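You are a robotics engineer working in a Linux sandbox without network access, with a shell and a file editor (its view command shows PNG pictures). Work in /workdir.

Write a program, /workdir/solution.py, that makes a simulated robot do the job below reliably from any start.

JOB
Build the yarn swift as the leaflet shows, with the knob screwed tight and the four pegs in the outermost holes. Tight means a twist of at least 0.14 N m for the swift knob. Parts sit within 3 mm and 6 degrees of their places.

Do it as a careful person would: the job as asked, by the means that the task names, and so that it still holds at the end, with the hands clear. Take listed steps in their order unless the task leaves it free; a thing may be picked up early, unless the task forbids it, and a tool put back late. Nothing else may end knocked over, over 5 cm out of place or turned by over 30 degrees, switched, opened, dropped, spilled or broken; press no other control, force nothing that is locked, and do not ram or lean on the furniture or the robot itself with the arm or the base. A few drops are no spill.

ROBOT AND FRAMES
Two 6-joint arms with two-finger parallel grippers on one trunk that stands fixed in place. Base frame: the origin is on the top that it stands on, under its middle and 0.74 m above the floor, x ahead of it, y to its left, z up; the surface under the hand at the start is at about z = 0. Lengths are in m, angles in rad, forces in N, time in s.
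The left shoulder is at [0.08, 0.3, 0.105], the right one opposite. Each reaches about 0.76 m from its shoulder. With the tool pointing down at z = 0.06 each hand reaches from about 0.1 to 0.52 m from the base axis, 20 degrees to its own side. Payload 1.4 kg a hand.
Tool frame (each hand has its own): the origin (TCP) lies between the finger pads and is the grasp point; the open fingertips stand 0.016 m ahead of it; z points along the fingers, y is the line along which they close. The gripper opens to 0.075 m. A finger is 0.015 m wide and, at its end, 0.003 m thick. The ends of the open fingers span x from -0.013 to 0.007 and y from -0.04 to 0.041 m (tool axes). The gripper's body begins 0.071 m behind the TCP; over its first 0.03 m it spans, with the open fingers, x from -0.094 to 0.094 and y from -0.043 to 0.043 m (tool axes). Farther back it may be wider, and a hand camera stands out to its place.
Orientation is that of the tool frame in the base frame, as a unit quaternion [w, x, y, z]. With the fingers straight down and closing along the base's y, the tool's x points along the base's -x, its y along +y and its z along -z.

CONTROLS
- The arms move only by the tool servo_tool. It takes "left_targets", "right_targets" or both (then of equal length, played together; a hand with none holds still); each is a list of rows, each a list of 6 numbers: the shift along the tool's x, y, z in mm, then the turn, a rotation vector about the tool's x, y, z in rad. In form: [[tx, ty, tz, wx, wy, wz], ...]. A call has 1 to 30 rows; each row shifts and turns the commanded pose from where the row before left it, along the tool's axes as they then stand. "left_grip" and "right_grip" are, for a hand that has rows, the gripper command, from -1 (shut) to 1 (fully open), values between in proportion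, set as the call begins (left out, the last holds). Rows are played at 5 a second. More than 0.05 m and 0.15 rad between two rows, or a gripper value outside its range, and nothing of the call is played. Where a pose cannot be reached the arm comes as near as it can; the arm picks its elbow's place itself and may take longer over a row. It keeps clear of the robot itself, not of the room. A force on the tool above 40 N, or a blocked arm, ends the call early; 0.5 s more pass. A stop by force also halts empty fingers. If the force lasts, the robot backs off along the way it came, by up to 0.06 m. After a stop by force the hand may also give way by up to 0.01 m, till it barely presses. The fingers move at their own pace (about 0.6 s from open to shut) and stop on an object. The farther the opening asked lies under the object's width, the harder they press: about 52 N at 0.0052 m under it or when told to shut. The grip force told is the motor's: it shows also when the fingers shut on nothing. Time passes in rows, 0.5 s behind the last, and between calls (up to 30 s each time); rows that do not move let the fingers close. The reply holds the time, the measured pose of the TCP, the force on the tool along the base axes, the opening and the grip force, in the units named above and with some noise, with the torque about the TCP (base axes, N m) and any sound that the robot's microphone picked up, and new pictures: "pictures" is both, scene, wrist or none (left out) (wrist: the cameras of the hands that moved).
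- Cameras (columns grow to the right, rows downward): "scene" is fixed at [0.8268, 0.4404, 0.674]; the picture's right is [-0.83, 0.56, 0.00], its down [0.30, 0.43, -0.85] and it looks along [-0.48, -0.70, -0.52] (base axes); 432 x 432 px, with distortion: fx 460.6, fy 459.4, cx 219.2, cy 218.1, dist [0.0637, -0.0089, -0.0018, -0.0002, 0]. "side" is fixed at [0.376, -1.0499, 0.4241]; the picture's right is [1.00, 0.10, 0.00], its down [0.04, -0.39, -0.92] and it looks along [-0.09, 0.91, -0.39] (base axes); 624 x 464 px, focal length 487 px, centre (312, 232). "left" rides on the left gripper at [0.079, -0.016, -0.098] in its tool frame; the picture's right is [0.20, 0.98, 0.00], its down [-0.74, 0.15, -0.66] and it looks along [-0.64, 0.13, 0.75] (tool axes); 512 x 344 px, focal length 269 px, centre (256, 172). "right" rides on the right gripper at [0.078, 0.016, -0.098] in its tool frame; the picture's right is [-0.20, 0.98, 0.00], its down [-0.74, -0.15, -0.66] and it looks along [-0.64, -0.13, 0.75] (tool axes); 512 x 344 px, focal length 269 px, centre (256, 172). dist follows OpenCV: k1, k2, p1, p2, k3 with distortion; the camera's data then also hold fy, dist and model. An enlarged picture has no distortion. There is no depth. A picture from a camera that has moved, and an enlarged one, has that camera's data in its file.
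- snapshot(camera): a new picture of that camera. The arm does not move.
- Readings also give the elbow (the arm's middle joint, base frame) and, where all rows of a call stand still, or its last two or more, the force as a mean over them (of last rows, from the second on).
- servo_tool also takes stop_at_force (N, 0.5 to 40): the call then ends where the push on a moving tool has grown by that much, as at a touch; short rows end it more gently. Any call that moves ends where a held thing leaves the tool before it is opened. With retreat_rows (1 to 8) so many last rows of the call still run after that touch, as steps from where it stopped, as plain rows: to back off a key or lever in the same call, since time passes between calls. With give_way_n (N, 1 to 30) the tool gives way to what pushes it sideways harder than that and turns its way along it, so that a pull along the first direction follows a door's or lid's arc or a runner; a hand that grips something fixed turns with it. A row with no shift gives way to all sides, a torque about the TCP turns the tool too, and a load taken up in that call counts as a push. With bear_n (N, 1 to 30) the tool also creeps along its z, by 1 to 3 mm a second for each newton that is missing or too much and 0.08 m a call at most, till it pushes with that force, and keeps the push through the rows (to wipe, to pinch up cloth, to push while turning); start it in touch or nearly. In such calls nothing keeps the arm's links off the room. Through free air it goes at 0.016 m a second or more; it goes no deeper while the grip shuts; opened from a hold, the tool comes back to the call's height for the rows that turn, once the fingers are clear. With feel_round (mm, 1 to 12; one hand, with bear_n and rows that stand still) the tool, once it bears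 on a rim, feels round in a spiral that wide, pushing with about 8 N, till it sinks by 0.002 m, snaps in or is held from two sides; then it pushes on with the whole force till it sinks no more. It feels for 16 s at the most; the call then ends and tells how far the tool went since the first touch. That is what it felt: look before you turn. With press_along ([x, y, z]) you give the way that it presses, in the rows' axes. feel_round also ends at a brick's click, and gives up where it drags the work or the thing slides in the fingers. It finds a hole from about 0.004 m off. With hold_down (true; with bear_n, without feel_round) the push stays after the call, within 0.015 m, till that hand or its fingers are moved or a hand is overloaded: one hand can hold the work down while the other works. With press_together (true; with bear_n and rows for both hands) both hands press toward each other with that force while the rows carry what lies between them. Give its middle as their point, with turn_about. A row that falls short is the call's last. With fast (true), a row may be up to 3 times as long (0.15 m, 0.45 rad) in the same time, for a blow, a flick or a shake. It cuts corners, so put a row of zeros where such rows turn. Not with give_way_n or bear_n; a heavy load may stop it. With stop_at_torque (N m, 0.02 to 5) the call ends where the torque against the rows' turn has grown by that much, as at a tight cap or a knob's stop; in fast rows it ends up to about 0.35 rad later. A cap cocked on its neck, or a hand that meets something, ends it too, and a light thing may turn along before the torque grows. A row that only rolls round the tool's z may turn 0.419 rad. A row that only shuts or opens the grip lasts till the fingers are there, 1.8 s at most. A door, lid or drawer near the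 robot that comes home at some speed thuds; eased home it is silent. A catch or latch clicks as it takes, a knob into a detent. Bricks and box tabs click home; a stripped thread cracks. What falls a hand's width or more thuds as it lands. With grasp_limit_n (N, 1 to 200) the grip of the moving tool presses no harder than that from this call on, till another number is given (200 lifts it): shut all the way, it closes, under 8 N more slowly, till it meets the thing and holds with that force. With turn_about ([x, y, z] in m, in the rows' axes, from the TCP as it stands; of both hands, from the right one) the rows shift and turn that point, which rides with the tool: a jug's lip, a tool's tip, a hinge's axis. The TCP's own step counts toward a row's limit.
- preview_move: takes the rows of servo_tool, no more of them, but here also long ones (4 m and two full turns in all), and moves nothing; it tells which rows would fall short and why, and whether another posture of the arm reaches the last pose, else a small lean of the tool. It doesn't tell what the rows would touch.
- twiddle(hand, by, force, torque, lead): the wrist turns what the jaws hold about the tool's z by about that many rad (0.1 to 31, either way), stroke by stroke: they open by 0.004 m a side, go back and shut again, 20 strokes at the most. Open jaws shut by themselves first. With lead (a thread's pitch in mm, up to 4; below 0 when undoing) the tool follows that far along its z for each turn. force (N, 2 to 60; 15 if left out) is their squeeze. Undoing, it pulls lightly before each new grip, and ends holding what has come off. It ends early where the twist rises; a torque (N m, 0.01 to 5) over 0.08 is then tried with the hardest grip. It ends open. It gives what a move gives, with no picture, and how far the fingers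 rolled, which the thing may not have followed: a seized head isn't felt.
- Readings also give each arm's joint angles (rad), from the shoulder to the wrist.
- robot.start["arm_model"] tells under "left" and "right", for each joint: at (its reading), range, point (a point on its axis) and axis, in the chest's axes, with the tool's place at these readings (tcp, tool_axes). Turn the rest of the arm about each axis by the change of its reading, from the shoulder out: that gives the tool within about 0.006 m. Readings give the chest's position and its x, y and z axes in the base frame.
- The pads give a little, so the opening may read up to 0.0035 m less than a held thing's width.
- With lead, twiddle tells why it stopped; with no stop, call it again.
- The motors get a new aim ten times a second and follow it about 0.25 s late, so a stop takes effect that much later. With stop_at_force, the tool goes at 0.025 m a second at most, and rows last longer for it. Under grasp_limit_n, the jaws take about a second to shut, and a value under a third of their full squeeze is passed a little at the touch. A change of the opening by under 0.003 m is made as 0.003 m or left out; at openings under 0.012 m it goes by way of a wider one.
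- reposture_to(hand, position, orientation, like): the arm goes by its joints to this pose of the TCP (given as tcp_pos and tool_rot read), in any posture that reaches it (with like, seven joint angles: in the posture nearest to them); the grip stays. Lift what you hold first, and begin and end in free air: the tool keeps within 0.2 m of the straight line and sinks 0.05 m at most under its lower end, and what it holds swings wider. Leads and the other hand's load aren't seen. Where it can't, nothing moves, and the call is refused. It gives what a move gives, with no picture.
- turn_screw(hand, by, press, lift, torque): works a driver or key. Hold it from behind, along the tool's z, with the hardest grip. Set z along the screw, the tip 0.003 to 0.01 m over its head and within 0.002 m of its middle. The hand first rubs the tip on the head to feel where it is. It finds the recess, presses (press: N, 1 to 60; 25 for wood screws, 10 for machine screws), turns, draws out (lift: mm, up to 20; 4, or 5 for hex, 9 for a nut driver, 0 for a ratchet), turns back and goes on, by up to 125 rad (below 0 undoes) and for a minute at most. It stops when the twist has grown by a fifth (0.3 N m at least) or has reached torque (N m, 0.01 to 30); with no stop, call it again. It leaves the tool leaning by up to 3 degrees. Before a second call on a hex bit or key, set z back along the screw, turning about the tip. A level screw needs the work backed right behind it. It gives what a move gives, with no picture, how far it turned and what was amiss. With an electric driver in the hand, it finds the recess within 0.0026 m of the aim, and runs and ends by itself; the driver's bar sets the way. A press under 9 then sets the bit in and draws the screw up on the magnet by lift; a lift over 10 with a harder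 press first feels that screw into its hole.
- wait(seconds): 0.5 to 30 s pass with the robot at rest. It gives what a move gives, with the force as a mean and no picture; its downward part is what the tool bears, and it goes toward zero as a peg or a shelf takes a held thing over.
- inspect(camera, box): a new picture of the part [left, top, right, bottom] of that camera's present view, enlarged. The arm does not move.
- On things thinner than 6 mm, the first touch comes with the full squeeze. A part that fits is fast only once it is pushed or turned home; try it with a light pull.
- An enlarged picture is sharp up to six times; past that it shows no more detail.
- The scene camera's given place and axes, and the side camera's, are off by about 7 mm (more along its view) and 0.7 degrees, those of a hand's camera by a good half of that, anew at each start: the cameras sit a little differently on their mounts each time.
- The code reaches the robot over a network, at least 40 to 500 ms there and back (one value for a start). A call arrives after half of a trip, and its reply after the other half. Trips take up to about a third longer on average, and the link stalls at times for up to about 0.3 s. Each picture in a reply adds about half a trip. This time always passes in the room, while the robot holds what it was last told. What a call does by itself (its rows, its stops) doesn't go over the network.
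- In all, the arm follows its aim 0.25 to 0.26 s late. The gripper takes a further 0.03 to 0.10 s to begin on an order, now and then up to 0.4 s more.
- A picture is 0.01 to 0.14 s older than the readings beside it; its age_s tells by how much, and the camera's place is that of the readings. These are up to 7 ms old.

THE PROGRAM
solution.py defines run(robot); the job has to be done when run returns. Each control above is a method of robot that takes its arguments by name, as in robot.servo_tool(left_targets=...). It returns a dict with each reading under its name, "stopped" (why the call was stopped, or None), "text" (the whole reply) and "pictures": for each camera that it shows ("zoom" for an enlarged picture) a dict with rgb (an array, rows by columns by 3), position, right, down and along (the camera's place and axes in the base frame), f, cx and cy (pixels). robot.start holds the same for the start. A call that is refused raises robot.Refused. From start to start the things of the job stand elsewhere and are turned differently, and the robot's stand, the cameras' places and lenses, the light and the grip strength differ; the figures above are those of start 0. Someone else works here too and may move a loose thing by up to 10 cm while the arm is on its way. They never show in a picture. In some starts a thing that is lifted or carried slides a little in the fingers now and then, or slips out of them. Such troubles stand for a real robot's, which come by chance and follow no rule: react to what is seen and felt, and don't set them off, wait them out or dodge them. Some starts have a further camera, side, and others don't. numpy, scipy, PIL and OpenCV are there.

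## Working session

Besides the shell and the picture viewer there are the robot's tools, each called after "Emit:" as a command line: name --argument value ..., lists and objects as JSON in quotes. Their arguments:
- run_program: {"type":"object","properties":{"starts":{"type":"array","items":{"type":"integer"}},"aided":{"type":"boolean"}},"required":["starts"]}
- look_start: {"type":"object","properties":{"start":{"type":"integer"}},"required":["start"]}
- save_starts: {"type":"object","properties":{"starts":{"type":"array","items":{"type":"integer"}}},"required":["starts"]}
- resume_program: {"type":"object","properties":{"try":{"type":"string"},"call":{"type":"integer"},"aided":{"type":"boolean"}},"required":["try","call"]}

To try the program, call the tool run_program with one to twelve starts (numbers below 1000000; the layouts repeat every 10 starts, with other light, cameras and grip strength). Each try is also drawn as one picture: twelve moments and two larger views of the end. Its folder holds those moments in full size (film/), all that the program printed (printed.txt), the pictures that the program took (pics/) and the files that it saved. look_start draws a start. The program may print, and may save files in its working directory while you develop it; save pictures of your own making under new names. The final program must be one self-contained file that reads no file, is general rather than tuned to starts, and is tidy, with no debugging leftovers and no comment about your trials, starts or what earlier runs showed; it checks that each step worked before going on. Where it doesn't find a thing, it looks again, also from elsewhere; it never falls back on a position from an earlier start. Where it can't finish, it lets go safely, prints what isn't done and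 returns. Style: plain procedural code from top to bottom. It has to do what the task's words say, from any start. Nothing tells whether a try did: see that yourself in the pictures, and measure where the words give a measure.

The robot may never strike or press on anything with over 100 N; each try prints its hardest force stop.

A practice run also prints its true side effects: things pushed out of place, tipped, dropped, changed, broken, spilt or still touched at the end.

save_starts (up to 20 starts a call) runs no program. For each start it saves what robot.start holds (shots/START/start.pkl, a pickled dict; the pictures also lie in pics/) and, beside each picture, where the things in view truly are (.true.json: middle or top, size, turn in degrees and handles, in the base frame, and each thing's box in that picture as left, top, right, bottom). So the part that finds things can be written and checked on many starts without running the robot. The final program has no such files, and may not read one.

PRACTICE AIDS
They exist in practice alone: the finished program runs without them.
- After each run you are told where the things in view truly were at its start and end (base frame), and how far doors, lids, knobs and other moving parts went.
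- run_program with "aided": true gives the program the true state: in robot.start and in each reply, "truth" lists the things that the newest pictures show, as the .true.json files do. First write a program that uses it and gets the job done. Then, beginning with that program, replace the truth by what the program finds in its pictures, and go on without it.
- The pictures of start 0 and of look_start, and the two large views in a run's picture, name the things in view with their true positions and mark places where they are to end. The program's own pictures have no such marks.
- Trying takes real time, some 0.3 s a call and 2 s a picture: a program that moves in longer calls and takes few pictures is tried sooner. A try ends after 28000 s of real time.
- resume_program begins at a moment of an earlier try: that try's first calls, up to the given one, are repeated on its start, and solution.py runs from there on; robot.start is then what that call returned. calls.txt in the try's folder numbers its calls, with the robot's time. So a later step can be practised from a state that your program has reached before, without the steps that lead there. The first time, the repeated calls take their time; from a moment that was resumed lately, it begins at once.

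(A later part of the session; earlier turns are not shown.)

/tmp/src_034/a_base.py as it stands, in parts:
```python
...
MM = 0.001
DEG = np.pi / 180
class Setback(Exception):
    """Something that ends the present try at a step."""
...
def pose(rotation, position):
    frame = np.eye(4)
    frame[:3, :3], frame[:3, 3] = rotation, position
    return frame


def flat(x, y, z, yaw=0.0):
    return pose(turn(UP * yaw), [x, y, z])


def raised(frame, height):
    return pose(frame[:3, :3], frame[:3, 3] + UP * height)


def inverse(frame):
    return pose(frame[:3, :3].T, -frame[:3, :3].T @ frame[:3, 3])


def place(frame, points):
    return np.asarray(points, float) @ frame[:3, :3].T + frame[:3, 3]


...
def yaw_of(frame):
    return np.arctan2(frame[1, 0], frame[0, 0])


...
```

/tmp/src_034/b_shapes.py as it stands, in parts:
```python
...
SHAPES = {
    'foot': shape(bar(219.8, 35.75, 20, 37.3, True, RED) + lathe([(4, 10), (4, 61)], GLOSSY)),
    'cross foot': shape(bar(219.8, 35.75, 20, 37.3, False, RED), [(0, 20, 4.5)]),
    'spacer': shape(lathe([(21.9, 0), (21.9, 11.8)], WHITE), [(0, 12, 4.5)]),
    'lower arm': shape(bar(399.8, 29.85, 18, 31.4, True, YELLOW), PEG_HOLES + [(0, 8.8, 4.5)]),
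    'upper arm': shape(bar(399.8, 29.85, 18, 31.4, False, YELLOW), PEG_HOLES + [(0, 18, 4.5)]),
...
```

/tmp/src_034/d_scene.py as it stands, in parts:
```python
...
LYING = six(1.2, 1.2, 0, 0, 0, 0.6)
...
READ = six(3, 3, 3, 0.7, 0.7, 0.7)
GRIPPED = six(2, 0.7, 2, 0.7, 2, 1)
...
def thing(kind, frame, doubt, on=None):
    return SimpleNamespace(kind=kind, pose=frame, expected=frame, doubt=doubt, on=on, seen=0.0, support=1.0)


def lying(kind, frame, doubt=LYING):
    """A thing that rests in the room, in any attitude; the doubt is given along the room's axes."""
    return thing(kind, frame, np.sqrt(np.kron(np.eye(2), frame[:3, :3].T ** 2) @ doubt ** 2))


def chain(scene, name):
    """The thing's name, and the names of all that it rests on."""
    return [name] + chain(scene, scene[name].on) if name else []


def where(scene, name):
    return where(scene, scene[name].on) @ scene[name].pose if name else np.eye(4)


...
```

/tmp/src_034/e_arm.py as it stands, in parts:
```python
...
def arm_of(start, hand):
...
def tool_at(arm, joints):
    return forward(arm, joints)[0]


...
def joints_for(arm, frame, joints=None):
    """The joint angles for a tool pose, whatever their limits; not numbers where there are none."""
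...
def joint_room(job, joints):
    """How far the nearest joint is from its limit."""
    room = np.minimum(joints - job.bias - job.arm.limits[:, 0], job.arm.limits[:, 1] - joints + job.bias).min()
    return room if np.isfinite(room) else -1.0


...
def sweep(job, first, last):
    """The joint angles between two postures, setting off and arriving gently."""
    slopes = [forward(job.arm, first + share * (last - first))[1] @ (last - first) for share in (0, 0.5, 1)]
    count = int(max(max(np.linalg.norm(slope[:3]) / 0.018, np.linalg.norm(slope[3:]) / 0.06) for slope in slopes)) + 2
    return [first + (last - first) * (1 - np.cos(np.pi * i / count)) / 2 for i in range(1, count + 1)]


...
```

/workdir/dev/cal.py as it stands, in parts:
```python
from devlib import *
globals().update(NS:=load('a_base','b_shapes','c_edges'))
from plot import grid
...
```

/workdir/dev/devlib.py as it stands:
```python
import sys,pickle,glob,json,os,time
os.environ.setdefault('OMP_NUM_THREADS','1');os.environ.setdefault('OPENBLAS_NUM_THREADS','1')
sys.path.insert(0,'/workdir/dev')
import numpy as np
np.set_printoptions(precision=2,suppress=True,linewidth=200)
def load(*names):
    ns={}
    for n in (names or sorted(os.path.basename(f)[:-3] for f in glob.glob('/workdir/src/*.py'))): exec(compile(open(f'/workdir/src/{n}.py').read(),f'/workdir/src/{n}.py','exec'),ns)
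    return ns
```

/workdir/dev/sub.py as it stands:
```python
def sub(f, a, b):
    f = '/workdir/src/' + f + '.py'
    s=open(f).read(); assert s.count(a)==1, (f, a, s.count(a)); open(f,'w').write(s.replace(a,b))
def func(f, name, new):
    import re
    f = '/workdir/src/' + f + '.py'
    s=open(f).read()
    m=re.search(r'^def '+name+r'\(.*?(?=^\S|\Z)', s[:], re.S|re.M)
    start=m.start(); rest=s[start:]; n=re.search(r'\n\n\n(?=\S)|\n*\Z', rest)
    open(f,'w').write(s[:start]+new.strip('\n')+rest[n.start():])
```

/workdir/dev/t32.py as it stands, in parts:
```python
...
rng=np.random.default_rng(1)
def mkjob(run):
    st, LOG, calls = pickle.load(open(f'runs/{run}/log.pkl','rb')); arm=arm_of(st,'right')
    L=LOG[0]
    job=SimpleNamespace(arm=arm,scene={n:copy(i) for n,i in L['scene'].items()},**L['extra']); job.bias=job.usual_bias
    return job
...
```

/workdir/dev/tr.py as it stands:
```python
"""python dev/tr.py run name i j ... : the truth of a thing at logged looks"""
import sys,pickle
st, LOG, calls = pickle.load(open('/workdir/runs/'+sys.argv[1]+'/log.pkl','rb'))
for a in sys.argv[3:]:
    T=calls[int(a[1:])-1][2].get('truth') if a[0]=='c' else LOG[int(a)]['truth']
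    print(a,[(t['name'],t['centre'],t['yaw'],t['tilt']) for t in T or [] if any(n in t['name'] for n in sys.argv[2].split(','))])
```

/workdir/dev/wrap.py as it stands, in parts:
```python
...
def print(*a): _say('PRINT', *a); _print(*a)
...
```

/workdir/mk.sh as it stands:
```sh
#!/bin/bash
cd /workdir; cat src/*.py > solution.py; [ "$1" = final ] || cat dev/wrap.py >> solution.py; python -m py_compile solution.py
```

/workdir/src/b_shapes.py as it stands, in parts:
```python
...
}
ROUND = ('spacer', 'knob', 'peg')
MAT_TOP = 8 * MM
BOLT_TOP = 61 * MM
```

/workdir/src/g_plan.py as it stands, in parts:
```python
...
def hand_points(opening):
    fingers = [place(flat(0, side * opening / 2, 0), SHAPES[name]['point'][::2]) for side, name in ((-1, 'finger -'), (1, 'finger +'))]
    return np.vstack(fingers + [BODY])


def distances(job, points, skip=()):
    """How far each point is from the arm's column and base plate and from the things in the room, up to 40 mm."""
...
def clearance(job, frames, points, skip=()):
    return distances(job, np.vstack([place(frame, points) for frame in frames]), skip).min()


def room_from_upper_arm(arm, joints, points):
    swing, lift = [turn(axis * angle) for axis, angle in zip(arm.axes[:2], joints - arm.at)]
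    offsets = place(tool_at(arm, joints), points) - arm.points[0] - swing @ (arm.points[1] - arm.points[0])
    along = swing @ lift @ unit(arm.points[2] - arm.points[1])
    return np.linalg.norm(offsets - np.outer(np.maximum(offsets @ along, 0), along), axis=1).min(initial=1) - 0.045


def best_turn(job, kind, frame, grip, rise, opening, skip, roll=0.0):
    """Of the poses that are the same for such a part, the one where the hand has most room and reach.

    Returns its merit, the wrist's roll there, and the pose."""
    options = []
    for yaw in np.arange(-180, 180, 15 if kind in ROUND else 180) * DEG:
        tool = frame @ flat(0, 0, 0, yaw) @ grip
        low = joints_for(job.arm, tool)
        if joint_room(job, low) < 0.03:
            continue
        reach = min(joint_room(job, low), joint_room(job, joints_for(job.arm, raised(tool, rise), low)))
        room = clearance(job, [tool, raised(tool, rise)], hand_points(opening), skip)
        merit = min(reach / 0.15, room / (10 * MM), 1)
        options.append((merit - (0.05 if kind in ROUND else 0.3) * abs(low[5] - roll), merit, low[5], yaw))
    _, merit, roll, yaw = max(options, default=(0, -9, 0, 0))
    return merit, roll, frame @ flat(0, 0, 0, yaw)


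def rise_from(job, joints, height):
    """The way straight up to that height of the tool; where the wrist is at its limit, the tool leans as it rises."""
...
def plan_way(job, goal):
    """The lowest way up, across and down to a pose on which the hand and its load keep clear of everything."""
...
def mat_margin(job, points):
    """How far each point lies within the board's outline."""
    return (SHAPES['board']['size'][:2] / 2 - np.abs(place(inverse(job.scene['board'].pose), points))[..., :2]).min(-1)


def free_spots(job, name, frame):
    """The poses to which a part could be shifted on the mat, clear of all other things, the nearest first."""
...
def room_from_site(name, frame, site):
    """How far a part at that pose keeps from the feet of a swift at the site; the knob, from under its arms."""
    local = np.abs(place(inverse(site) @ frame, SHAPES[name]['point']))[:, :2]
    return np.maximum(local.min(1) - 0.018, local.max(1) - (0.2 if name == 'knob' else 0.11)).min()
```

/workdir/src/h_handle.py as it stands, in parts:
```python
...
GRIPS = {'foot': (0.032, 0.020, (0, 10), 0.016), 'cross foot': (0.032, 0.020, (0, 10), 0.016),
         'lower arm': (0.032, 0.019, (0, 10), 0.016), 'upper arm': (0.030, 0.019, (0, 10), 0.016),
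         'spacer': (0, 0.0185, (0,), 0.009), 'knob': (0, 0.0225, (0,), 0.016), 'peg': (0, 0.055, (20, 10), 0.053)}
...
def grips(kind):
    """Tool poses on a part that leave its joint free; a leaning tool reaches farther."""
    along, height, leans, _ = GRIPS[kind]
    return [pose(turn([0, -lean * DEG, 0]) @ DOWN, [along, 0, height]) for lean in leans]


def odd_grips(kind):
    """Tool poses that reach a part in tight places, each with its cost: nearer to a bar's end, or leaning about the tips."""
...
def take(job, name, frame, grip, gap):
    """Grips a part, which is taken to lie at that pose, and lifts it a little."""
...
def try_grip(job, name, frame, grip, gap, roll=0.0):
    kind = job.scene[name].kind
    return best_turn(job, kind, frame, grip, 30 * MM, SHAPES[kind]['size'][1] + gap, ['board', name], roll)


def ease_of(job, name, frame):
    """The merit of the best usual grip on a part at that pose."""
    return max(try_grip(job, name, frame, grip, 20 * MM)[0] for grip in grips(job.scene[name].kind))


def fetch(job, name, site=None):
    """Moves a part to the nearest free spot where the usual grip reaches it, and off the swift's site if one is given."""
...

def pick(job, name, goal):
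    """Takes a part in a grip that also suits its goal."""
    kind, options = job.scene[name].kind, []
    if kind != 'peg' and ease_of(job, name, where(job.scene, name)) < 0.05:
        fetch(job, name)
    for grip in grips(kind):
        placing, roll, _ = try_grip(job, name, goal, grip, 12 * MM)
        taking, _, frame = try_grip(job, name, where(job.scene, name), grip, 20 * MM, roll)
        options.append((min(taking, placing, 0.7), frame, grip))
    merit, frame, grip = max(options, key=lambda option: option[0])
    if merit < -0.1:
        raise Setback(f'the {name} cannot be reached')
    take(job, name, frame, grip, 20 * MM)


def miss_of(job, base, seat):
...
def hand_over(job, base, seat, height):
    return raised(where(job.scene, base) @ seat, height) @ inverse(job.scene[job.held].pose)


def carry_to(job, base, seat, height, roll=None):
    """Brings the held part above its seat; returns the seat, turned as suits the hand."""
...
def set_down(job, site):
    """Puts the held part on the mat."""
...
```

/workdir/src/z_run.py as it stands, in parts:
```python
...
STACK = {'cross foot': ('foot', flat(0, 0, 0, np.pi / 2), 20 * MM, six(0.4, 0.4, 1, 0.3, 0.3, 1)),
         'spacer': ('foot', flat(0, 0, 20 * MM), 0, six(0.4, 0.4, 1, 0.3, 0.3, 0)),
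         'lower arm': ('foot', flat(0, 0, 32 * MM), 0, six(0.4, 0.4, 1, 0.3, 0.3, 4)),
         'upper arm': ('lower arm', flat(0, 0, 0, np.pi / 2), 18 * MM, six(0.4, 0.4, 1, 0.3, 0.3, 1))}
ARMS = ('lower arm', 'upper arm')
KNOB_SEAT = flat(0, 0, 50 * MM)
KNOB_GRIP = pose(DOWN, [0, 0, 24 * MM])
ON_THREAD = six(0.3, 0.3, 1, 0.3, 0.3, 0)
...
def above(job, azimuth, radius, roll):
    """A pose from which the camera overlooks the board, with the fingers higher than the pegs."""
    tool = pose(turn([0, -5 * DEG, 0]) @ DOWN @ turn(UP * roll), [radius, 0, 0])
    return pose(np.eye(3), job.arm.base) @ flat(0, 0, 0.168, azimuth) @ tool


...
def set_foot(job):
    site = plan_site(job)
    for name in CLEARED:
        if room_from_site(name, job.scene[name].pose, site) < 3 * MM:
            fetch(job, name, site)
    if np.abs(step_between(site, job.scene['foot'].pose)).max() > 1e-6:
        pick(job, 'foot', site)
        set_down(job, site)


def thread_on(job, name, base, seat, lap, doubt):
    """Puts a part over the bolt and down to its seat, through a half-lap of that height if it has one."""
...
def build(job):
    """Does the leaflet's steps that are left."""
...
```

```bash
cd /workdir && grep -v "weigh" runs/036_start17/log.txt | cut -c1-200 | grep -A14 "^#61 \|^#89 "; cat > dev/t37.py <<'EOF'
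import sys, pickle, glob; sys.path.insert(0,'/workdir/dev')
from ov import *
np.set_printoptions(precision=2,suppress=True,linewidth=200)
st, LOG, calls = pickle.load(open('runs/036_start17/log.pkl','rb')); arm=arm_of(st,'right')
L=LOG[64]
job=SimpleNamespace(arm=arm,scene=L['scene'],**L['extra']); job.bias=job.usual_bias
item=job.scene[job.held]; seat=STACK['lower arm'][1]
print(job.held, job.joints, where(job.scene,'foot')[:3,3], yaw_of(where(job.scene,'foot'))/DEG, yaw_of(where(job.scene,job.held))/DEG)
m,roll,frame=best_turn(job,item.kind,where(job.scene,'foot')@seat,inverse(item.pose),0.041,job.width+0.012,['board'],job.joints[5])
print(m,roll,yaw_of(frame)/DEG)
goal=raised(frame,0.041)@inverse(item.pose); last=joints_for(arm,goal); print(last)
load=place(item.pose,SHAPES[item.kind]['point'][::2]); pts=np.vstack([hand_points(job.width),load])
for h in (goal[2,3],0.13,0.16,0.2):
    up,down=rise_from(job,job.joints+job.bias,h),rise_from(job,last,h)
    way=sweep(job,up[-1],down[-1])
    print(h,np.array([clearance(job,[tool_at(arm,j)],pts) for j in way])*1000, np.array([room_from_upper_arm(arm,j,load) for j in way])*1000)
EOF
python dev/t37.py; python dev/ov.py runs/036_start17 /tmp/o.png 1 91 92 93 94 95; python dev/tr.py 036_start17 "swift arm" 91 92 93 94
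```

```text
#61 c240 reach_round<take<pick [None] w49.9 F[-1. -2.  2.] g[ -2.18   2.49 -34.17   0.3    0.75  -0.12]  
#62 c242 reach_round<take<pick [None] w49.9 F[ 3. -1.  1.] g[  0.94  -2.11 -17.03   0.5    0.01   0.19]  {'spacer': (117, 0.57)}
#63 c245 take<pick<thread_on [None] w29.3 F[0. 0. 4.] g[ 0.7   0.18 -0.79 -0.26  0.18 -0.18]  {'spacer': (94, 0.59)}
#64 c247 take<pick<thread_on [lower arm] w29.3 F[ 1.  1. -4.] g[ 0.56  0.11 -0.66 -0.23  0.25 -0.13]  {'spacer': (116, 0.57)}
PRINT there is no clear way
#65 c249 carry_to<set_down<put_back [lower arm] w29.3 F[1. 2. 0.] [ 3.46  1.67 14.51 -0.22  0.03  0.  ]  {'spacer': (104, 0.56)}
#66 c252 set_down<put_back<free_hand [lower arm] w29.3 F[-1. -1.  2.]   {'spacer': (100, 0.57)}
#67 c255 let_go<set_down<put_back [None] w43.5 F[-1. -1. -3.]   
SURVEY c 281 bias [  0. -15.  22.  15.  -1. -55.]
SURVEYED 10s [('board', None), ('foot', None), ('cross foot', 'foot'), ('spacer', 'foot'), ('lower arm', None), ('upper arm', None), ('rack', None), ('knob', None), ('peg 1', 'rack'), ('peg 2', 'rack'
#68 c285 reach_round<take<pick [None] w49.9 F[-4.  1. -1.] g[ -2.24   2.44 -35.16  -0.2    0.84  -0.02]  
#69 c287 reach_round<take<pick [None] w49.9 F[-1. -0.  2.] g[ -0.39  -0.7  -18.87   0.07   0.03   0.09]  {'spacer': (115, 0.57)}
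#70 c290 take<pick<thread_on [None] w29.3 F[ 0. -0.  4.] g[ 0.44  0.13 -0.63 -0.11 -0.06 -0.05]  {'spacer': (102, 0.55)}
#71 c292 take<pick<thread_on [lower arm] w29.3 F[-0. -1. -5.] g[ 0.41  0.09 -0.54 -0.03 -0.1  -0.04]  {'spacer': (117, 0.57)}
PRINT there is no clear way
--
#89 c424 reach_round<take<pick [None] w49.6 F[-5.  1. -1.] g[ -0.38   0.11 -34.52  -0.18   0.54  -0.24]  
#90 c426 reach_round<take<pick [None] w49.6 F[-2. -0.  3.] g[ -0.55  -1.23 -17.5    0.29   0.25  -0.12]  
#91 c429 take<pick<thread_on [None] w29.6 F[ 0. -1.  6.] g[ 0.47  0.22  0.29  0.12 -0.16  0.05]  
#92 c431 take<pick<thread_on [lower arm] w29.6 F[ 0. -2. -4.] g[ 0.39  0.27  0.14  0.13 -0.04  0.12]  
PRINT there is no clear way
#93 c433 carry_to<set_down<put_back [lower arm] w29.6 F[ 2. -0.  8.] [ 1.91 -3.68 19.76 -0.66 -0.12 -0.2 ]  
#94 c440 set_down<put_back<free_hand [lower arm] w29.6 F[-4. -2. 26.]   {'foot': (538, 0.51), 'cross foot': (30, 0.41), 'spacer': (136, 0.42)}
#95 c443 let_go<set_down<put_back [None] w43.5 F[-0. -1. -3.]   {'spacer': (104, 0.6), 'lower arm': (189, 0.22)}
PRINT the lower arm is not where it was
SURVEY c 469 bias [ -1. -18.  22.  18.  -5. -65.]
SURVEYED 11s [('board', None), ('foot', None), ('cross foot', 'foot'), ('spacer', 'foot'), ('upper arm', None), ('rack', None), ('knob', None), ('peg 1', 'rack'), ('peg 2', 'rack'), ('peg 3', 'rack'),
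PRINT the lower arm is not to be seen
SURVEY c 495 bias [  1.  -7.  11.  24.  -2. -56.]
SURVEYED 10s [('board', None), ('foot', None), ('cross foot', 'foot'), ('spacer', 'foot'), ('upper arm', None), ('rack', None), ('knob', None), ('peg 1', 'rack'), ('peg 2', 'rack'), ('peg 3', 'rack'),
PRINT the lower arm is not to be seen
lower arm [-0.2   0.17  1.96  1.    1.59  1.43] [ 0.24 -0.3   0.01] 44.74347337114294 -90.15564009799336
1 -0.574935046014984 44.74347337114294
[ 0.21 -0.11  2.02  1.23  1.57 -0.57]
0.10065883795711095 [ 40.    40.    40.    40.    40.    40.    40.    40.    40.    40.    40.    40.    40.    40.    40.    37.11  32.44  27.67  23.42  19.26  15.45  -0.15 -19.56 -38.57 -46.79 -44.96 -47.18 -41.69
 -26.98 -13.13  -0.82  10.37  12.66  12.51  12.39  12.27  12.18  12.1   12.05  12.01  12.  ] [210.04 209.36 208.24 206.6  204.46 201.14 196.96 192.02 186.12 179.13 170.96 161.54 150.84 138.91 125.72 111.4   96.08  79.8   62.81  45.32  27.38   9.46  -8.49 -25.96 -40.89 -31.99 -39.43 -28.79
 -15.23  -2.87   8.62  18.74  27.77  35.68  42.33  48.    52.45  55.94  58.45  59.88  60.35]
0.13 [ 40.    40.    40.    40.    40.    40.    40.    40.    40.    40.    40.    40.    40.    40.    40.    40.    40.    40.    40.    38.23  19.    -0.29 -17.4  -17.5  -17.69 -17.77 -17.87 -17.98
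 -18.11 -13.21  -0.93  10.16  20.1   28.62  35.97  40.    40.    40.    40.    40.    40.  ] [206.8  206.15 205.07 203.48 201.42 198.28 194.23 189.41 183.7  176.87 168.92 159.69 149.24 137.51 124.57 110.44  95.23  79.06  62.15  44.68  26.91   8.93  -8.77 -26.31 -43.27 -32.91 -42.19 -29.25
 -15.55  -3.07   8.46  18.55  27.58  35.46  42.1   47.73  52.16  55.62  58.11  59.53  60.01]
0.16 [40.   40.   40.   40.   40.   40.   40.   40.   40.   40.   40.   40.   40.   40.   40.   40.   40.   40.   40.   37.97 18.79 12.42 12.25 12.24 12.2  12.13 12.02 11.91 11.77 11.64 11.49 11.35 19.92
 28.4  35.69 40.   40.   40.   40.   40.   40.  ] [202.87 202.24 201.21 199.72 197.74 194.84 190.91 186.24 180.75 174.14 166.43 157.46 147.29 135.8  123.15 109.26  94.36  78.41  61.69  44.4   26.78   8.88  -8.75 -26.3  -43.03 -33.54 -42.95 -28.95
 -15.38  -2.63   8.88  19.19  28.45  36.33  43.18  48.84  53.47  56.94  59.45  60.96  61.47]
0.2 [40.   40.   40.   40.   40.   40.   40.   40.   40.   40.   40.   40.   40.   40.   40.   40.   40.   40.   40.   39.28 20.42 16.24 15.79 15.52 15.42 15.33 15.34 15.48 15.74 16.09 16.52 18.64 22.37
 30.1  37.53 40.   40.   40.   40.   40.   40.  ] [209.61 208.99 207.98 206.56 204.6  201.55 197.57 192.91 187.34 180.68 172.83 163.76 153.36 141.69 128.72 114.56  99.24  82.98  65.89  48.13  29.93  11.52  -6.86 -25.13 -42.63 -42.14 -43.35 -27.63
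 -13.6   -0.16  11.77  22.66  32.28  40.64  47.9   53.82  58.73  62.42  65.05  66.63  67.16]
91 [('swift arm', [0.359, -0.281, 0.017], 89.0, 0), ('swift arm', [0.426, -0.285, 0.017], 90.0, 180)]
92 [('swift arm', [0.357, -0.283, 0.034], 89.0, 1), ('swift arm', [0.426, -0.285, 0.017], 90.0, 180)]
93 [('swift arm', [0.355, -0.283, 0.037], 89.0, 1), ('swift arm', [0.426, -0.285, 0.017], 90.0, 180)]
94 [('swift arm', [0.358, -0.277, 0.031], 89.0, 4), ('swift arm', [0.426, -0.285, 0.017], 90.0, 180)]
```

View /tmp/o.png

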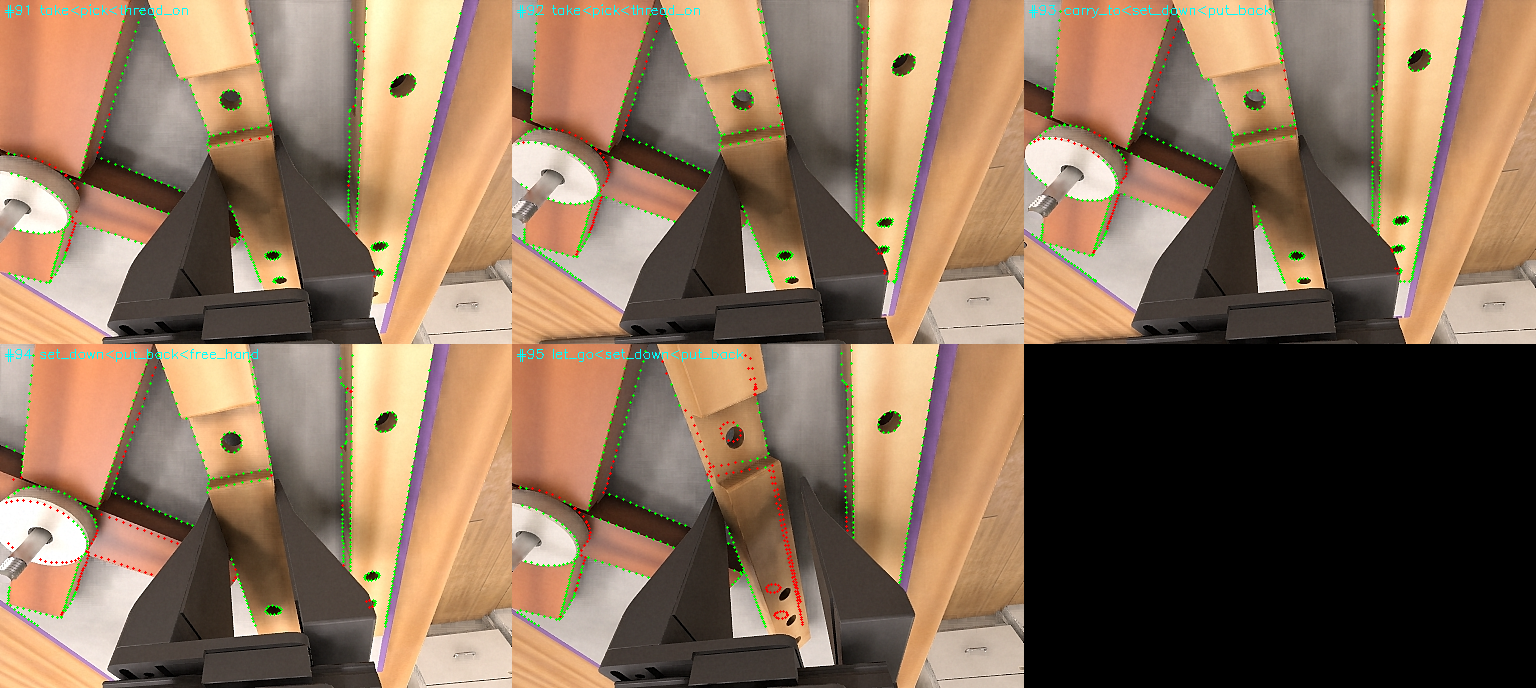

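```bash
cd /workdir && cat > /tmp/e5.py <<'EOF'
import sys; sys.path.insert(0,'/workdir/dev')
from sub import *
sub('b_shapes',"ROUND = ('spacer', 'knob', 'peg')\n","ROUND = ('spacer', 'knob', 'peg')\nARMS = ('lower arm', 'upper arm')\n")
sub('z_run',"ARMS = ('lower arm', 'upper arm')\n","")
sub('g_plan','''    Returns its merit, the wrist's roll there, and the pose."""''','''    Returns its merit, the wrist's roll there, and the pose. The roll is to be near the given one; with a long
    part also of the same sign, as that part would otherwise swing through the robot."""''')
sub('g_plan',"        if joint_room(job, low) < 0.03:\n","        if joint_room(job, low) < 0.03 or kind in ARMS and low[5] * roll < 0:\n")
func('h_handle','ease_of','''def ease_of(job, name, frame, roll=0.0):
    """The merit of the best usual grip on a part at that pose."""
    return max(try_grip(job, name, frame, grip, 20 * MM, roll)[0] for grip in grips(name))
''')
func('h_handle','fetch','''def fetch(job, name, roll=0.0, site=None):
    """Moves a part to the nearest free spot where the usual grip reaches it, and off the swift's site if one is given."""
    options = [(try_grip(job, name, where(job.scene, name), grip, 12 * MM), cost, grip) for cost, grip in odd_grips(name)]
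    (merit, taking_roll, frame), _, grip = max(options, key=lambda option: min(option[0][0], 0.7) - option[1])
    if merit < -0.1:
        raise Setback(f'the {name} cannot be reached')
    for spot in free_spots(job, name, frame):
        if site is not None and room_from_site(name, spot, site) < 12 * MM:
            continue
        if try_grip(job, name, spot, grip, 14 * MM, taking_roll)[0] > 0.3 and ease_of(job, name, spot, roll) > 0.5:
            take(job, name, frame, grip, 12 * MM)
            set_down(job, spot)
            return
    raise Setback(f'there is no better spot for the {name}')
''')
func('h_handle','pick','''def pick(job, name, goal):
    """Takes a part in a grip that also suits its goal."""
    kind, options = job.scene[name].kind, []
    roll = try_grip(job, name, goal, grips(kind)[0], 12 * MM)[1]
    if kind != 'peg' and ease_of(job, name, where(job.scene, name), roll) < 0:
        fetch(job, name, roll)
    for grip in grips(kind):
        placing, roll, _ = try_grip(job, name, goal, grip, 12 * MM)
        taking, _, frame = try_grip(job, name, where(job.scene, name), grip, 20 * MM, roll)
        options.append((min(taking, placing, 0.7), frame, grip))
    merit, frame, grip = max(options, key=lambda option: option[0])
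    if merit < -0.1:
        raise Setback(f'the {name} cannot be reached')
    take(job, name, frame, grip, 20 * MM)
''')
sub('z_run',"""        if room_from_site(name, job.scene[name].pose, site) < 3 * MM:
            fetch(job, name, site)
""","""        frame = job.scene[name].pose
        if room_from_site(name, frame, site) < 3 * MM or name == 'knob' and ease_of(job, name, frame) < 0:
            fetch(job, name, site=site)
""")
EOF
python /tmp/e5.py && ./mk.sh && cat > dev/t38.py <<'EOF'
"""offline: the whole plan with true motions replaced by teleports; argv: names, count, early"""
import sys; sys.path.insert(0,'/workdir/dev')
from t32 import *
import time
g=fetch.__globals__
def goto(job,frame):
    job.joints=joints_for(job.arm,frame)-job.bias; job.scene['hand']=thing(None,frame,READ)
def fake_take(job,name,frame,grip,gap):
    kind=job.scene[name].kind; job.scene[name]=lying(kind,frame); job.width=SHAPES[kind]['size'][1]+gap
    top=raised(frame@grip,GRIPS[kind][3]+0.018); plan_way(job,top)
    job.width=SHAPES[kind]['size'][1]; goto(job,raised(frame@grip,0.022))
    job.held=name; job.scene[name]=thing(kind,inverse(grip),GRIPPED,'hand'); job.moves.append(f'{name}:{grip[0,3]*1000:.0f}/{np.degrees(np.arcsin(grip[0,2])):.0f}')
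def fake_travel(job,goal): plan_way(job,goal); goto(job,goal)
def release(job,base,seat,doubt):
    goto(job,raised(hand_over(job,base,seat,0),0.025)); name,job.held=job.held,None; job.scene[name]=thing(job.scene[name].kind,seat,doubt,base)
def fake_down(job,spot): release(job,None,carry_to(job,None,spot,0.015),LYING)
g.update(take=fake_take,set_down=fake_down,travel=fake_travel,look=lambda *a,**k:None,push_in=lambda *a:None,lower=lambda *a:None,let_go=release)
def displaced2(job,name):
    for _ in range(300):
        r=rng.uniform(0.06,0.1); a=rng.uniform(0,2*np.pi); yaw=rng.uniform(-5,5)*DEG
        p=job.scene[name].pose
        fr=flat(p[0,3]+r*np.cos(a),p[1,3]+r*np.sin(a),p[2,3],yaw_of(p)+yaw)
        pts=place(fr,SHAPES[job.scene[name].kind]['point'])
        if mat_margin(job,pts).min()<-0.005: continue
        if distances(job,pts,['board',name]+[n for n in job.scene if name in chain(job.scene,n)]).min()<0.008: continue
        return fr
    return p
early=int(sys.argv[3])
for run in sys.argv[4:] or ('034_start19','034_start17'):
    job0=mkjob(run)
    for name in sys.argv[1].split(','):
        bad=0; nf=0
        for k in range(int(sys.argv[2])):
            job=copy(job0); job.scene={n:copy(i) for n,i in job0.scene.items()}; job.moves=[]; job.held=None; fr=np.eye(4)
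            goto(job,above(job,0,0.16,1.2))
            try:
                if name!='none' and (early or name=='foot'): job.scene[name]=lying(name,displaced2(job,name)); fr=job.scene[name].pose
                set_foot(job)
                for n,f in list(STACK.items())+[('knob',None)]:
                    if n==name and not early: fr=displaced2(job,name); job.scene[name]=lying(name,fr)
                    if f: thread_on(job,n,*f)
                    else: pick(job,'knob',where(job.scene,'foot')@KNOB_SEAT); release(job,'foot',carry_to(job,'foot',KNOB_SEAT,0.024,-1.5),ON_THREAD)
                job.tight=True; build(job)
                nf+=len(job.moves)>10
            except Setback as e:
                bad+=1; print('   ',run,name,fr[:2,3],e,job.moves[-3:],'site',where(job.scene,'foot')[:2,3],round(yaw_of(where(job.scene,'foot'))/DEG),flush=True)
        print(run,name,'early' if early else 'late','bad',bad,'fetched',nf,flush=True)
EOF
(timeout 560 python dev/t38.py foot 25 0 034_start19 > /tmp/a.txt 2>&1 & timeout 560 python dev/t38.py foot 25 0 034_start17 > /tmp/b.txt 2>&1; wait); cat /tmp/a.txt /tmp/b.txt | cut -c1-220
```

```text
034_start19 foot late bad 0 fetched 4
034_start17 foot late bad 0 fetched 4
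```

```bash
cd /workdir && (timeout 570 python dev/t38.py "cross foot,spacer,lower arm,upper arm,knob" 12 0 034_start19 > /tmp/a.txt 2>&1 & timeout 570 python dev/t38.py "cross foot,spacer,lower arm,upper arm,knob" 12 0 034_start17 > /tmp/b.txt 2>&1; wait); cat /tmp/a.txt /tmp/b.txt | cut -c1-220; ./mk.sh
```

```text
034_start19 cross foot late bad 0 fetched 0
034_start19 spacer late bad 0 fetched 1
034_start19 lower arm late bad 0 fetched 0
034_start19 upper arm late bad 0 fetched 0
    034_start19 knob [ 0.127 -0.217] the knob cannot be reached ['spacer:0/0', 'lower arm:32/0', 'upper arm:30/0'] site [ 0.226 -0.322] -50
034_start19 knob late bad 1 fetched 1
034_start17 cross foot late bad 0 fetched 0
034_start17 spacer late bad 0 fetched 0
034_start17 lower arm late bad 0 fetched 0
034_start17 upper arm late bad 0 fetched 0
034_start17 knob late bad 0 fetched 4
```

Emit:
run_program --starts '[20,25,27,29,30,31,32,33]' --aided true

```text
start 20: the program ran to its end; ended at 961 s after 478 calls; force stops 0; side effects: none; picture: runs/037_start20/film.png
truly, at the start (base frame, m): swift foot middle [0.233, -0.35, 0.038], turned 90.0 degrees; cross foot middle [0.258, -0.59, 0.018], turned -180.0 degrees; nylon spacer middle [0.178, -0.515, 0.014], turned -90.0 degrees; swift arm middle [0.363, -0.335, 0.017], turned 90.0 degrees; swift arm middle [0.426, -0.335, 0.017], turned 90.0 degrees; yarn peg middle [0.388, -0.075, 0.056], turned -90.0 degrees; yarn peg middle [0.333, -0.075, 0.056], turned -90.0 degrees; yarn peg middle [0.278, -0.075, 0.056], turned -90.0 degrees; yarn peg middle [0.223, -0.075, 0.056], turned -90.0 degrees; swift knob middle [0.208, -0.175, 0.02], turned -90.0 degrees; swift parts board middle [0.288, -0.35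, 0.013], turned 90.0 degrees
truly, at the end (base frame, m): swift foot middle [0.23, -0.326, 0.038], turned 128.0 degrees; cross foot middle [0.23, -0.325, 0.018], turned -142.0 degrees; nylon spacer middle [0.23, -0.325, 0.034], turned -37.0 degrees; swift arm middle [0.23, -0.326, 0.049], turned 127.0 degrees; swift arm middle [0.23, -0.326, 0.049], turned 38.0 degrees; yarn peg middle [0.372, -0.215, 0.088], turned -112.0 degrees; yarn peg middle [0.121, -0.183, 0.088], turned -67.0 degrees; yarn peg middle [0.339, -0.469, 0.088], turned -173.0 degrees; yarn peg middle [0.088, -0.436, 0.088], turned 157.0 degrees; swift knob middle [0.23, -0.326, 0.071], turned -114.0 degrees; swift parts board middle [0.288, -0.35, 0.013], turned 90.0 degrees; yarn swift leaflet middle [-0.141, -0.308, 0.133], turned 95.0 degrees
the swift is built

start 25: the program ran to its end; ended at 1176 s after 491 calls; force stops 0; side effects: none; picture: runs/037_start25/film.png
truly, at the start (base frame, m): swift foot middle [0.233, -0.3, 0.038], turned 90.0 degrees; cross foot middle [0.258, -0.54, 0.018], turned 180.0 degrees; nylon spacer middle [0.178, -0.465, 0.014], turned -90.0 degrees; swift arm middle [0.363, -0.285, 0.017], turned 90.0 degrees; swift arm middle [0.426, -0.285, 0.017], turned 90.0 degrees; yarn peg middle [0.388, -0.025, 0.056], turned -90.0 degrees; yarn peg middle [0.333, -0.025, 0.056], turned -90.0 degrees; yarn peg middle [0.278, -0.025, 0.056], turned -90.0 degrees; yarn peg middle [0.223, -0.025, 0.056], turned -90.0 degrees; swift knob middle [0.208, -0.125, 0.02], turned -90.0 degrees; swift parts board middle [0.288, -0.3, 0.013], turned 90.0 degrees
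truly, at the end (base frame, m): swift foot middle [0.23, -0.302, 0.038], turned 133.0 degrees; cross foot middle [0.23, -0.302, 0.018], turned -136.0 degrees; nylon spacer middle [0.23, -0.302, 0.034], turned -31.0 degrees; swift arm middle [0.23, -0.302, 0.049], turned 135.0 degrees; swift arm middle [0.23, -0.302, 0.049], turned 46.0 degrees; yarn peg middle [0.355, -0.172, 0.088], turned -104.0 degrees; yarn peg middle [0.103, -0.174, 0.088], turned -61.0 degrees; yarn peg middle [0.357, -0.429, 0.088], turned -165.0 degrees; yarn peg middle [0.105, -0.432, 0.088], turned 165.0 degrees; swift knob middle [0.23, -0.302, 0.071], turned -166.0 degrees; swift parts board middle [0.288, -0.3, 0.013], turned 90.0 degrees; yarn swift leaflet middle [-0.142, -0.312, 0.133], turned 91.0 degrees
the swift is built

start 27: the program ran to its end; ended at 1138 s after 546 calls; force stops 0; side effects: none; picture: runs/037_start27/film.png
truly, at the start (base frame, m): swift foot middle [0.233, -0.3, 0.038], turned 90.0 degrees; cross foot middle [0.258, -0.54, 0.018], turned 180.0 degrees; nylon spacer middle [0.178, -0.465, 0.014], turned -90.0 degrees; swift arm middle [0.363, -0.285, 0.017], turned 90.0 degrees; swift arm middle [0.426, -0.285, 0.017], turned 90.0 degrees; yarn peg middle [0.388, -0.025, 0.056], turned -90.0 degrees; yarn peg middle [0.333, -0.025, 0.056], turned -90.0 degrees; yarn peg middle [0.278, -0.025, 0.056], turned -90.0 degrees; yarn peg middle [0.223, -0.025, 0.056], turned -90.0 degrees; swift knob middle [0.208, -0.125, 0.02], turned -90.0 degrees; swift parts board middle [0.288, -0.3, 0.013], turned 90.0 degrees
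truly, at the end (base frame, m): swift foot middle [0.232, -0.303, 0.038], turned 133.0 degrees; cross foot middle [0.232, -0.303, 0.018], turned -136.0 degrees; nylon spacer middle [0.231, -0.303, 0.034], turned -33.0 degrees; swift arm middle [0.231, -0.304, 0.049], turned 135.0 degrees; swift arm middle [0.231, -0.304, 0.049], turned 44.0 degrees; yarn peg middle [0.362, -0.18, 0.088], turned -106.0 degrees; yarn peg middle [0.105, -0.176, 0.088], turned -60.0 degrees; yarn peg middle [0.358, -0.431, 0.088], turned -149.0 degrees; yarn peg middle [0.101, -0.428, 0.088], turned 161.0 degrees; swift knob middle [0.232, -0.303, 0.071], turned -33.0 degrees; swift parts board middle [0.288, -0.3, 0.013], turned 90.0 degrees; yarn swift leaflet middle [-0.137, -0.278, 0.133], turned 82.0 degrees
the spacer is not where it was
the swift is built

start 29: the program ran to its end; ended at 1058 s after 481 calls; force stops 0; side effects: none; picture: runs/037_start29/film.png
truly, at the start (base frame, m): swift foot middle [0.233, -0.35, 0.038], turned 90.0 degrees; cross foot middle [0.258, -0.59, 0.018], turned -180.0 degrees; nylon spacer middle [0.178, -0.515, 0.014], turned -90.0 degrees; swift arm middle [0.363, -0.335, 0.017], turned 90.0 degrees; swift arm middle [0.426, -0.335, 0.017], turned 90.0 degrees; yarn peg middle [0.388, -0.075, 0.056], turned -90.0 degrees; yarn peg middle [0.333, -0.075, 0.056], turned -90.0 degrees; yarn peg middle [0.278, -0.075, 0.056], turned -90.0 degrees; yarn peg middle [0.223, -0.075, 0.056], turned -90.0 degrees; swift knob middle [0.208, -0.175, 0.02], turned -90.0 degrees; swift parts board middle [0.288, -0.35, 0.013], turned 90.0 degrees; cross wall middle [0.211, -0.12, -0.217], turned 90.0 degrees; cross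 wall middle [0.179, -0.12, -0.217], turned 90.0 degrees
truly, at the end (base frame, m): swift foot middle [0.227, -0.326, 0.038], turned 126.0 degrees; cross foot middle [0.227, -0.326, 0.018], turned -143.0 degrees; nylon spacer middle [0.227, -0.327, 0.034], turned -40.0 degrees; swift arm middle [0.226, -0.326, 0.049], turned 127.0 degrees; swift arm middle [0.227, -0.327, 0.049], turned 37.0 degrees; yarn peg middle [0.371, -0.218, 0.088], turned -113.0 degrees; yarn peg middle [0.118, -0.183, 0.088], turned -53.0 degrees; yarn peg middle [0.335, -0.469, 0.088], turned -173.0 degrees; yarn peg middle [0.084, -0.435, 0.088], turned 157.0 degrees; swift knob middle [0.227, -0.326, 0.071], turned -129.0 degrees; swift parts board middle [0.288, -0.35, 0.013], turned 90.0 degrees; yarn swift leaflet middle [-0.139, -0.279, 0.133], turned 88.0 degrees
the swift is built

start 30: the program ran to its end; ended at 1171 s after 519 calls; force stops 0; side effects: none; picture: runs/037_start30/film.png
truly, at the start (base frame, m): swift foot middle [0.233, -0.35, 0.038], turned 90.0 degrees; cross foot middle [0.258, -0.59, 0.018], turned -180.0 degrees; nylon spacer middle [0.178, -0.515, 0.014], turned -90.0 degrees; swift arm middle [0.363, -0.335, 0.017], turned 90.0 degrees; swift arm middle [0.426, -0.335, 0.017], turned 90.0 degrees; yarn peg middle [0.388, -0.075, 0.056], turned -90.0 degrees; yarn peg middle [0.333, -0.075, 0.056], turned -90.0 degrees; yarn peg middle [0.278, -0.075, 0.056], turned -90.0 degrees; yarn peg middle [0.223, -0.075, 0.056], turned -90.0 degrees; swift knob middle [0.208, -0.175, 0.02], turned -90.0 degrees; swift parts board middle [0.288, -0.35, 0.013], turned 90.0 degrees
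truly, at the end (base frame, m): swift foot middle [0.231, -0.325, 0.038], turned 127.0 degrees; cross foot middle [0.231, -0.325, 0.018], turned -142.0 degrees; nylon spacer middle [0.231, -0.325, 0.034], turned -38.0 degrees; swift arm middle [0.232, -0.325, 0.049], turned 128.0 degrees; swift arm middle [0.231, -0.325, 0.049], turned 38.0 degrees; yarn peg middle [0.373, -0.213, 0.088], turned -112.0 degrees; yarn peg middle [0.122, -0.183, 0.088], turned -67.0 degrees; yarn peg middle [0.342, -0.467, 0.088], turned -173.0 degrees; yarn peg middle [0.09, -0.437, 0.088], turned 172.0 degrees; swift knob middle [0.231, -0.325, 0.071], turned -113.0 degrees; swift parts board middle [0.288, -0.35, 0.013], turned 90.0 degrees; yarn swift leaflet middle [-0.141, -0.308, 0.133], turned 95.0 degrees
the swift is built

start 31: the program ran to its end; ended at 1065 s after 512 calls; force stops 0; side effects: none; picture: runs/037_start31/film.png
truly, at the start (base frame, m): swift foot middle [0.233, -0.35, 0.038], turned 90.0 degrees; cross foot middle [0.258, -0.59, 0.018], turned -180.0 degrees; nylon spacer middle [0.178, -0.515, 0.014], turned -90.0 degrees; swift arm middle [0.363, -0.335, 0.017], turned 90.0 degrees; swift arm middle [0.426, -0.335, 0.017], turned 90.0 degrees; yarn peg middle [0.388, -0.075, 0.056], turned -90.0 degrees; yarn peg middle [0.333, -0.075, 0.056], turned -90.0 degrees; yarn peg middle [0.278, -0.075, 0.056], turned -90.0 degrees; yarn peg middle [0.223, -0.075, 0.056], turned -90.0 degrees; swift knob middle [0.208, -0.175, 0.02], turned -90.0 degrees; swift parts board middle [0.288, -0.35, 0.013], turned 90.0 degrees
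truly, at the end (base frame, m): swift foot middle [0.244, -0.307, 0.038], turned -138.0 degrees; cross foot middle [0.244, -0.307, 0.018], turned 133.0 degrees; nylon spacer middle [0.244, -0.307, 0.034], turned -32.0 degrees; swift arm middle [0.243, -0.307, 0.049], turned 43.0 degrees; swift arm middle [0.243, -0.307, 0.049], turned 133.0 degrees; yarn peg middle [0.375, -0.185, 0.088], turned -108.0 degrees; yarn peg middle [0.12, -0.176, 0.088], turned -62.0 degrees; yarn peg middle [0.367, -0.438, 0.088], turned -167.0 degrees; yarn peg middle [0.111, -0.43, 0.088], turned 163.0 degrees; swift knob middle [0.244, -0.307, 0.071], turned -18.0 degrees; swift parts board middle [0.288, -0.35, 0.013], turned 90.0 degrees; yarn swift leaflet middle [-0.14, -0.317, 0.133], turned 96.0 degrees
the swift is built

start 32: the program ran to its end; ended at 1160 s after 516 calls; force stops 0; side effects: none; picture: runs/037_start32/film.png
truly, at the start (base frame, m): swift foot middle [0.233, -0.3, 0.038], turned 90.0 degrees; cross foot middle [0.258, -0.54, 0.018], turned -180.0 degrees; nylon spacer middle [0.178, -0.465, 0.014], turned -90.0 degrees; swift arm middle [0.363, -0.285, 0.017], turned 90.0 degrees; swift arm middle [0.426, -0.285, 0.017], turned 90.0 degrees; yarn peg middle [0.388, -0.025, 0.056], turned -90.0 degrees; yarn peg middle [0.333, -0.025, 0.056], turned -90.0 degrees; yarn peg middle [0.278, -0.025, 0.056], turned -90.0 degrees; yarn peg middle [0.223, -0.025, 0.056], turned -90.0 degrees; swift knob middle [0.208, -0.125, 0.02], turned -90.0 degrees; swift parts board middle [0.288, -0.3, 0.013], turned 90.0 degrees
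truly, at the end (base frame, m): swift foot middle [0.227, -0.305, 0.038], turned 41.0 degrees; cross foot middle [0.227, -0.305, 0.018], turned 132.0 degrees; nylon spacer middle [0.227, -0.305, 0.034], turned -52.0 degrees; swift arm middle [0.227, -0.305, 0.049], turned 41.0 degrees; swift arm middle [0.227, -0.305, 0.049], turned 131.0 degrees; yarn peg middle [0.363, -0.187, 0.088], turned -109.0 degrees; yarn peg middle [0.109, -0.169, 0.088], turned -49.0 degrees; yarn peg middle [0.345, -0.441, 0.088], turned -169.0 degrees; yarn peg middle [0.091, -0.423, 0.088], turned 161.0 degrees; swift knob middle [0.227, -0.305, 0.071], turned -34.0 degrees; swift parts board middle [0.288, -0.3, 0.013], turned 90.0 degrees; yarn swift leaflet middle [-0.143, -0.288, 0.133], turned 98.0 degrees
the spacer is not where it was
the swift is built

start 33: the program ran to its end; ended at 1049 s after 514 calls; force stops 0; side effects: none; picture: runs/037_start33/film.png
truly, at the start (base frame, m): swift foot middle [0.233, -0.35, 0.038], turned 90.0 degrees; cross foot middle [0.258, -0.59, 0.018], turned 180.0 degrees; nylon spacer middle [0.178, -0.515, 0.014], turned -90.0 degrees; swift arm middle [0.363, -0.335, 0.017], turned 90.0 degrees; swift arm middle [0.426, -0.335, 0.017], turned 90.0 degrees; yarn peg middle [0.388, -0.075, 0.056], turned -90.0 degrees; yarn peg middle [0.333, -0.075, 0.056], turned -90.0 degrees; yarn peg middle [0.278, -0.075, 0.056], turned -90.0 degrees; yarn peg middle [0.223, -0.075, 0.056], turned -90.0 degrees; swift knob middle [0.208, -0.175, 0.02], turned -90.0 degrees; swift parts board middle [0.288, -0.35, 0.013], turned 90.0 degrees; cross wall middle [0.211, -0.12, -0.217], turned 90.0 degrees; cross wall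 middle [0.179, -0.12, -0.217], turned 90.0 degrees
truly, at the end (base frame, m): swift foot middle [0.228, -0.328, 0.038], turned 127.0 degrees; cross foot middle [0.228, -0.328, 0.018], turned -142.0 degrees; nylon spacer middle [0.228, -0.328, 0.034], turned -39.0 degrees; swift arm middle [0.228, -0.328, 0.049], turned 128.0 degrees; swift arm middle [0.229, -0.328, 0.049], turned 37.0 degrees; yarn peg middle [0.372, -0.219, 0.088], turned -113.0 degrees; yarn peg middle [0.119, -0.185, 0.088], turned -67.0 degrees; yarn peg middle [0.338, -0.471, 0.088], turned -172.0 degrees; yarn peg middle [0.086, -0.437, 0.088], turned 157.0 degrees; swift knob middle [0.228, -0.328, 0.071], turned -128.0 degrees; swift parts board middle [0.288, -0.35, 0.013], turned 90.0 degrees; yarn swift leaflet middle [-0.143, -0.297, 0.133], turned 96.0 degrees
the swift is built
```

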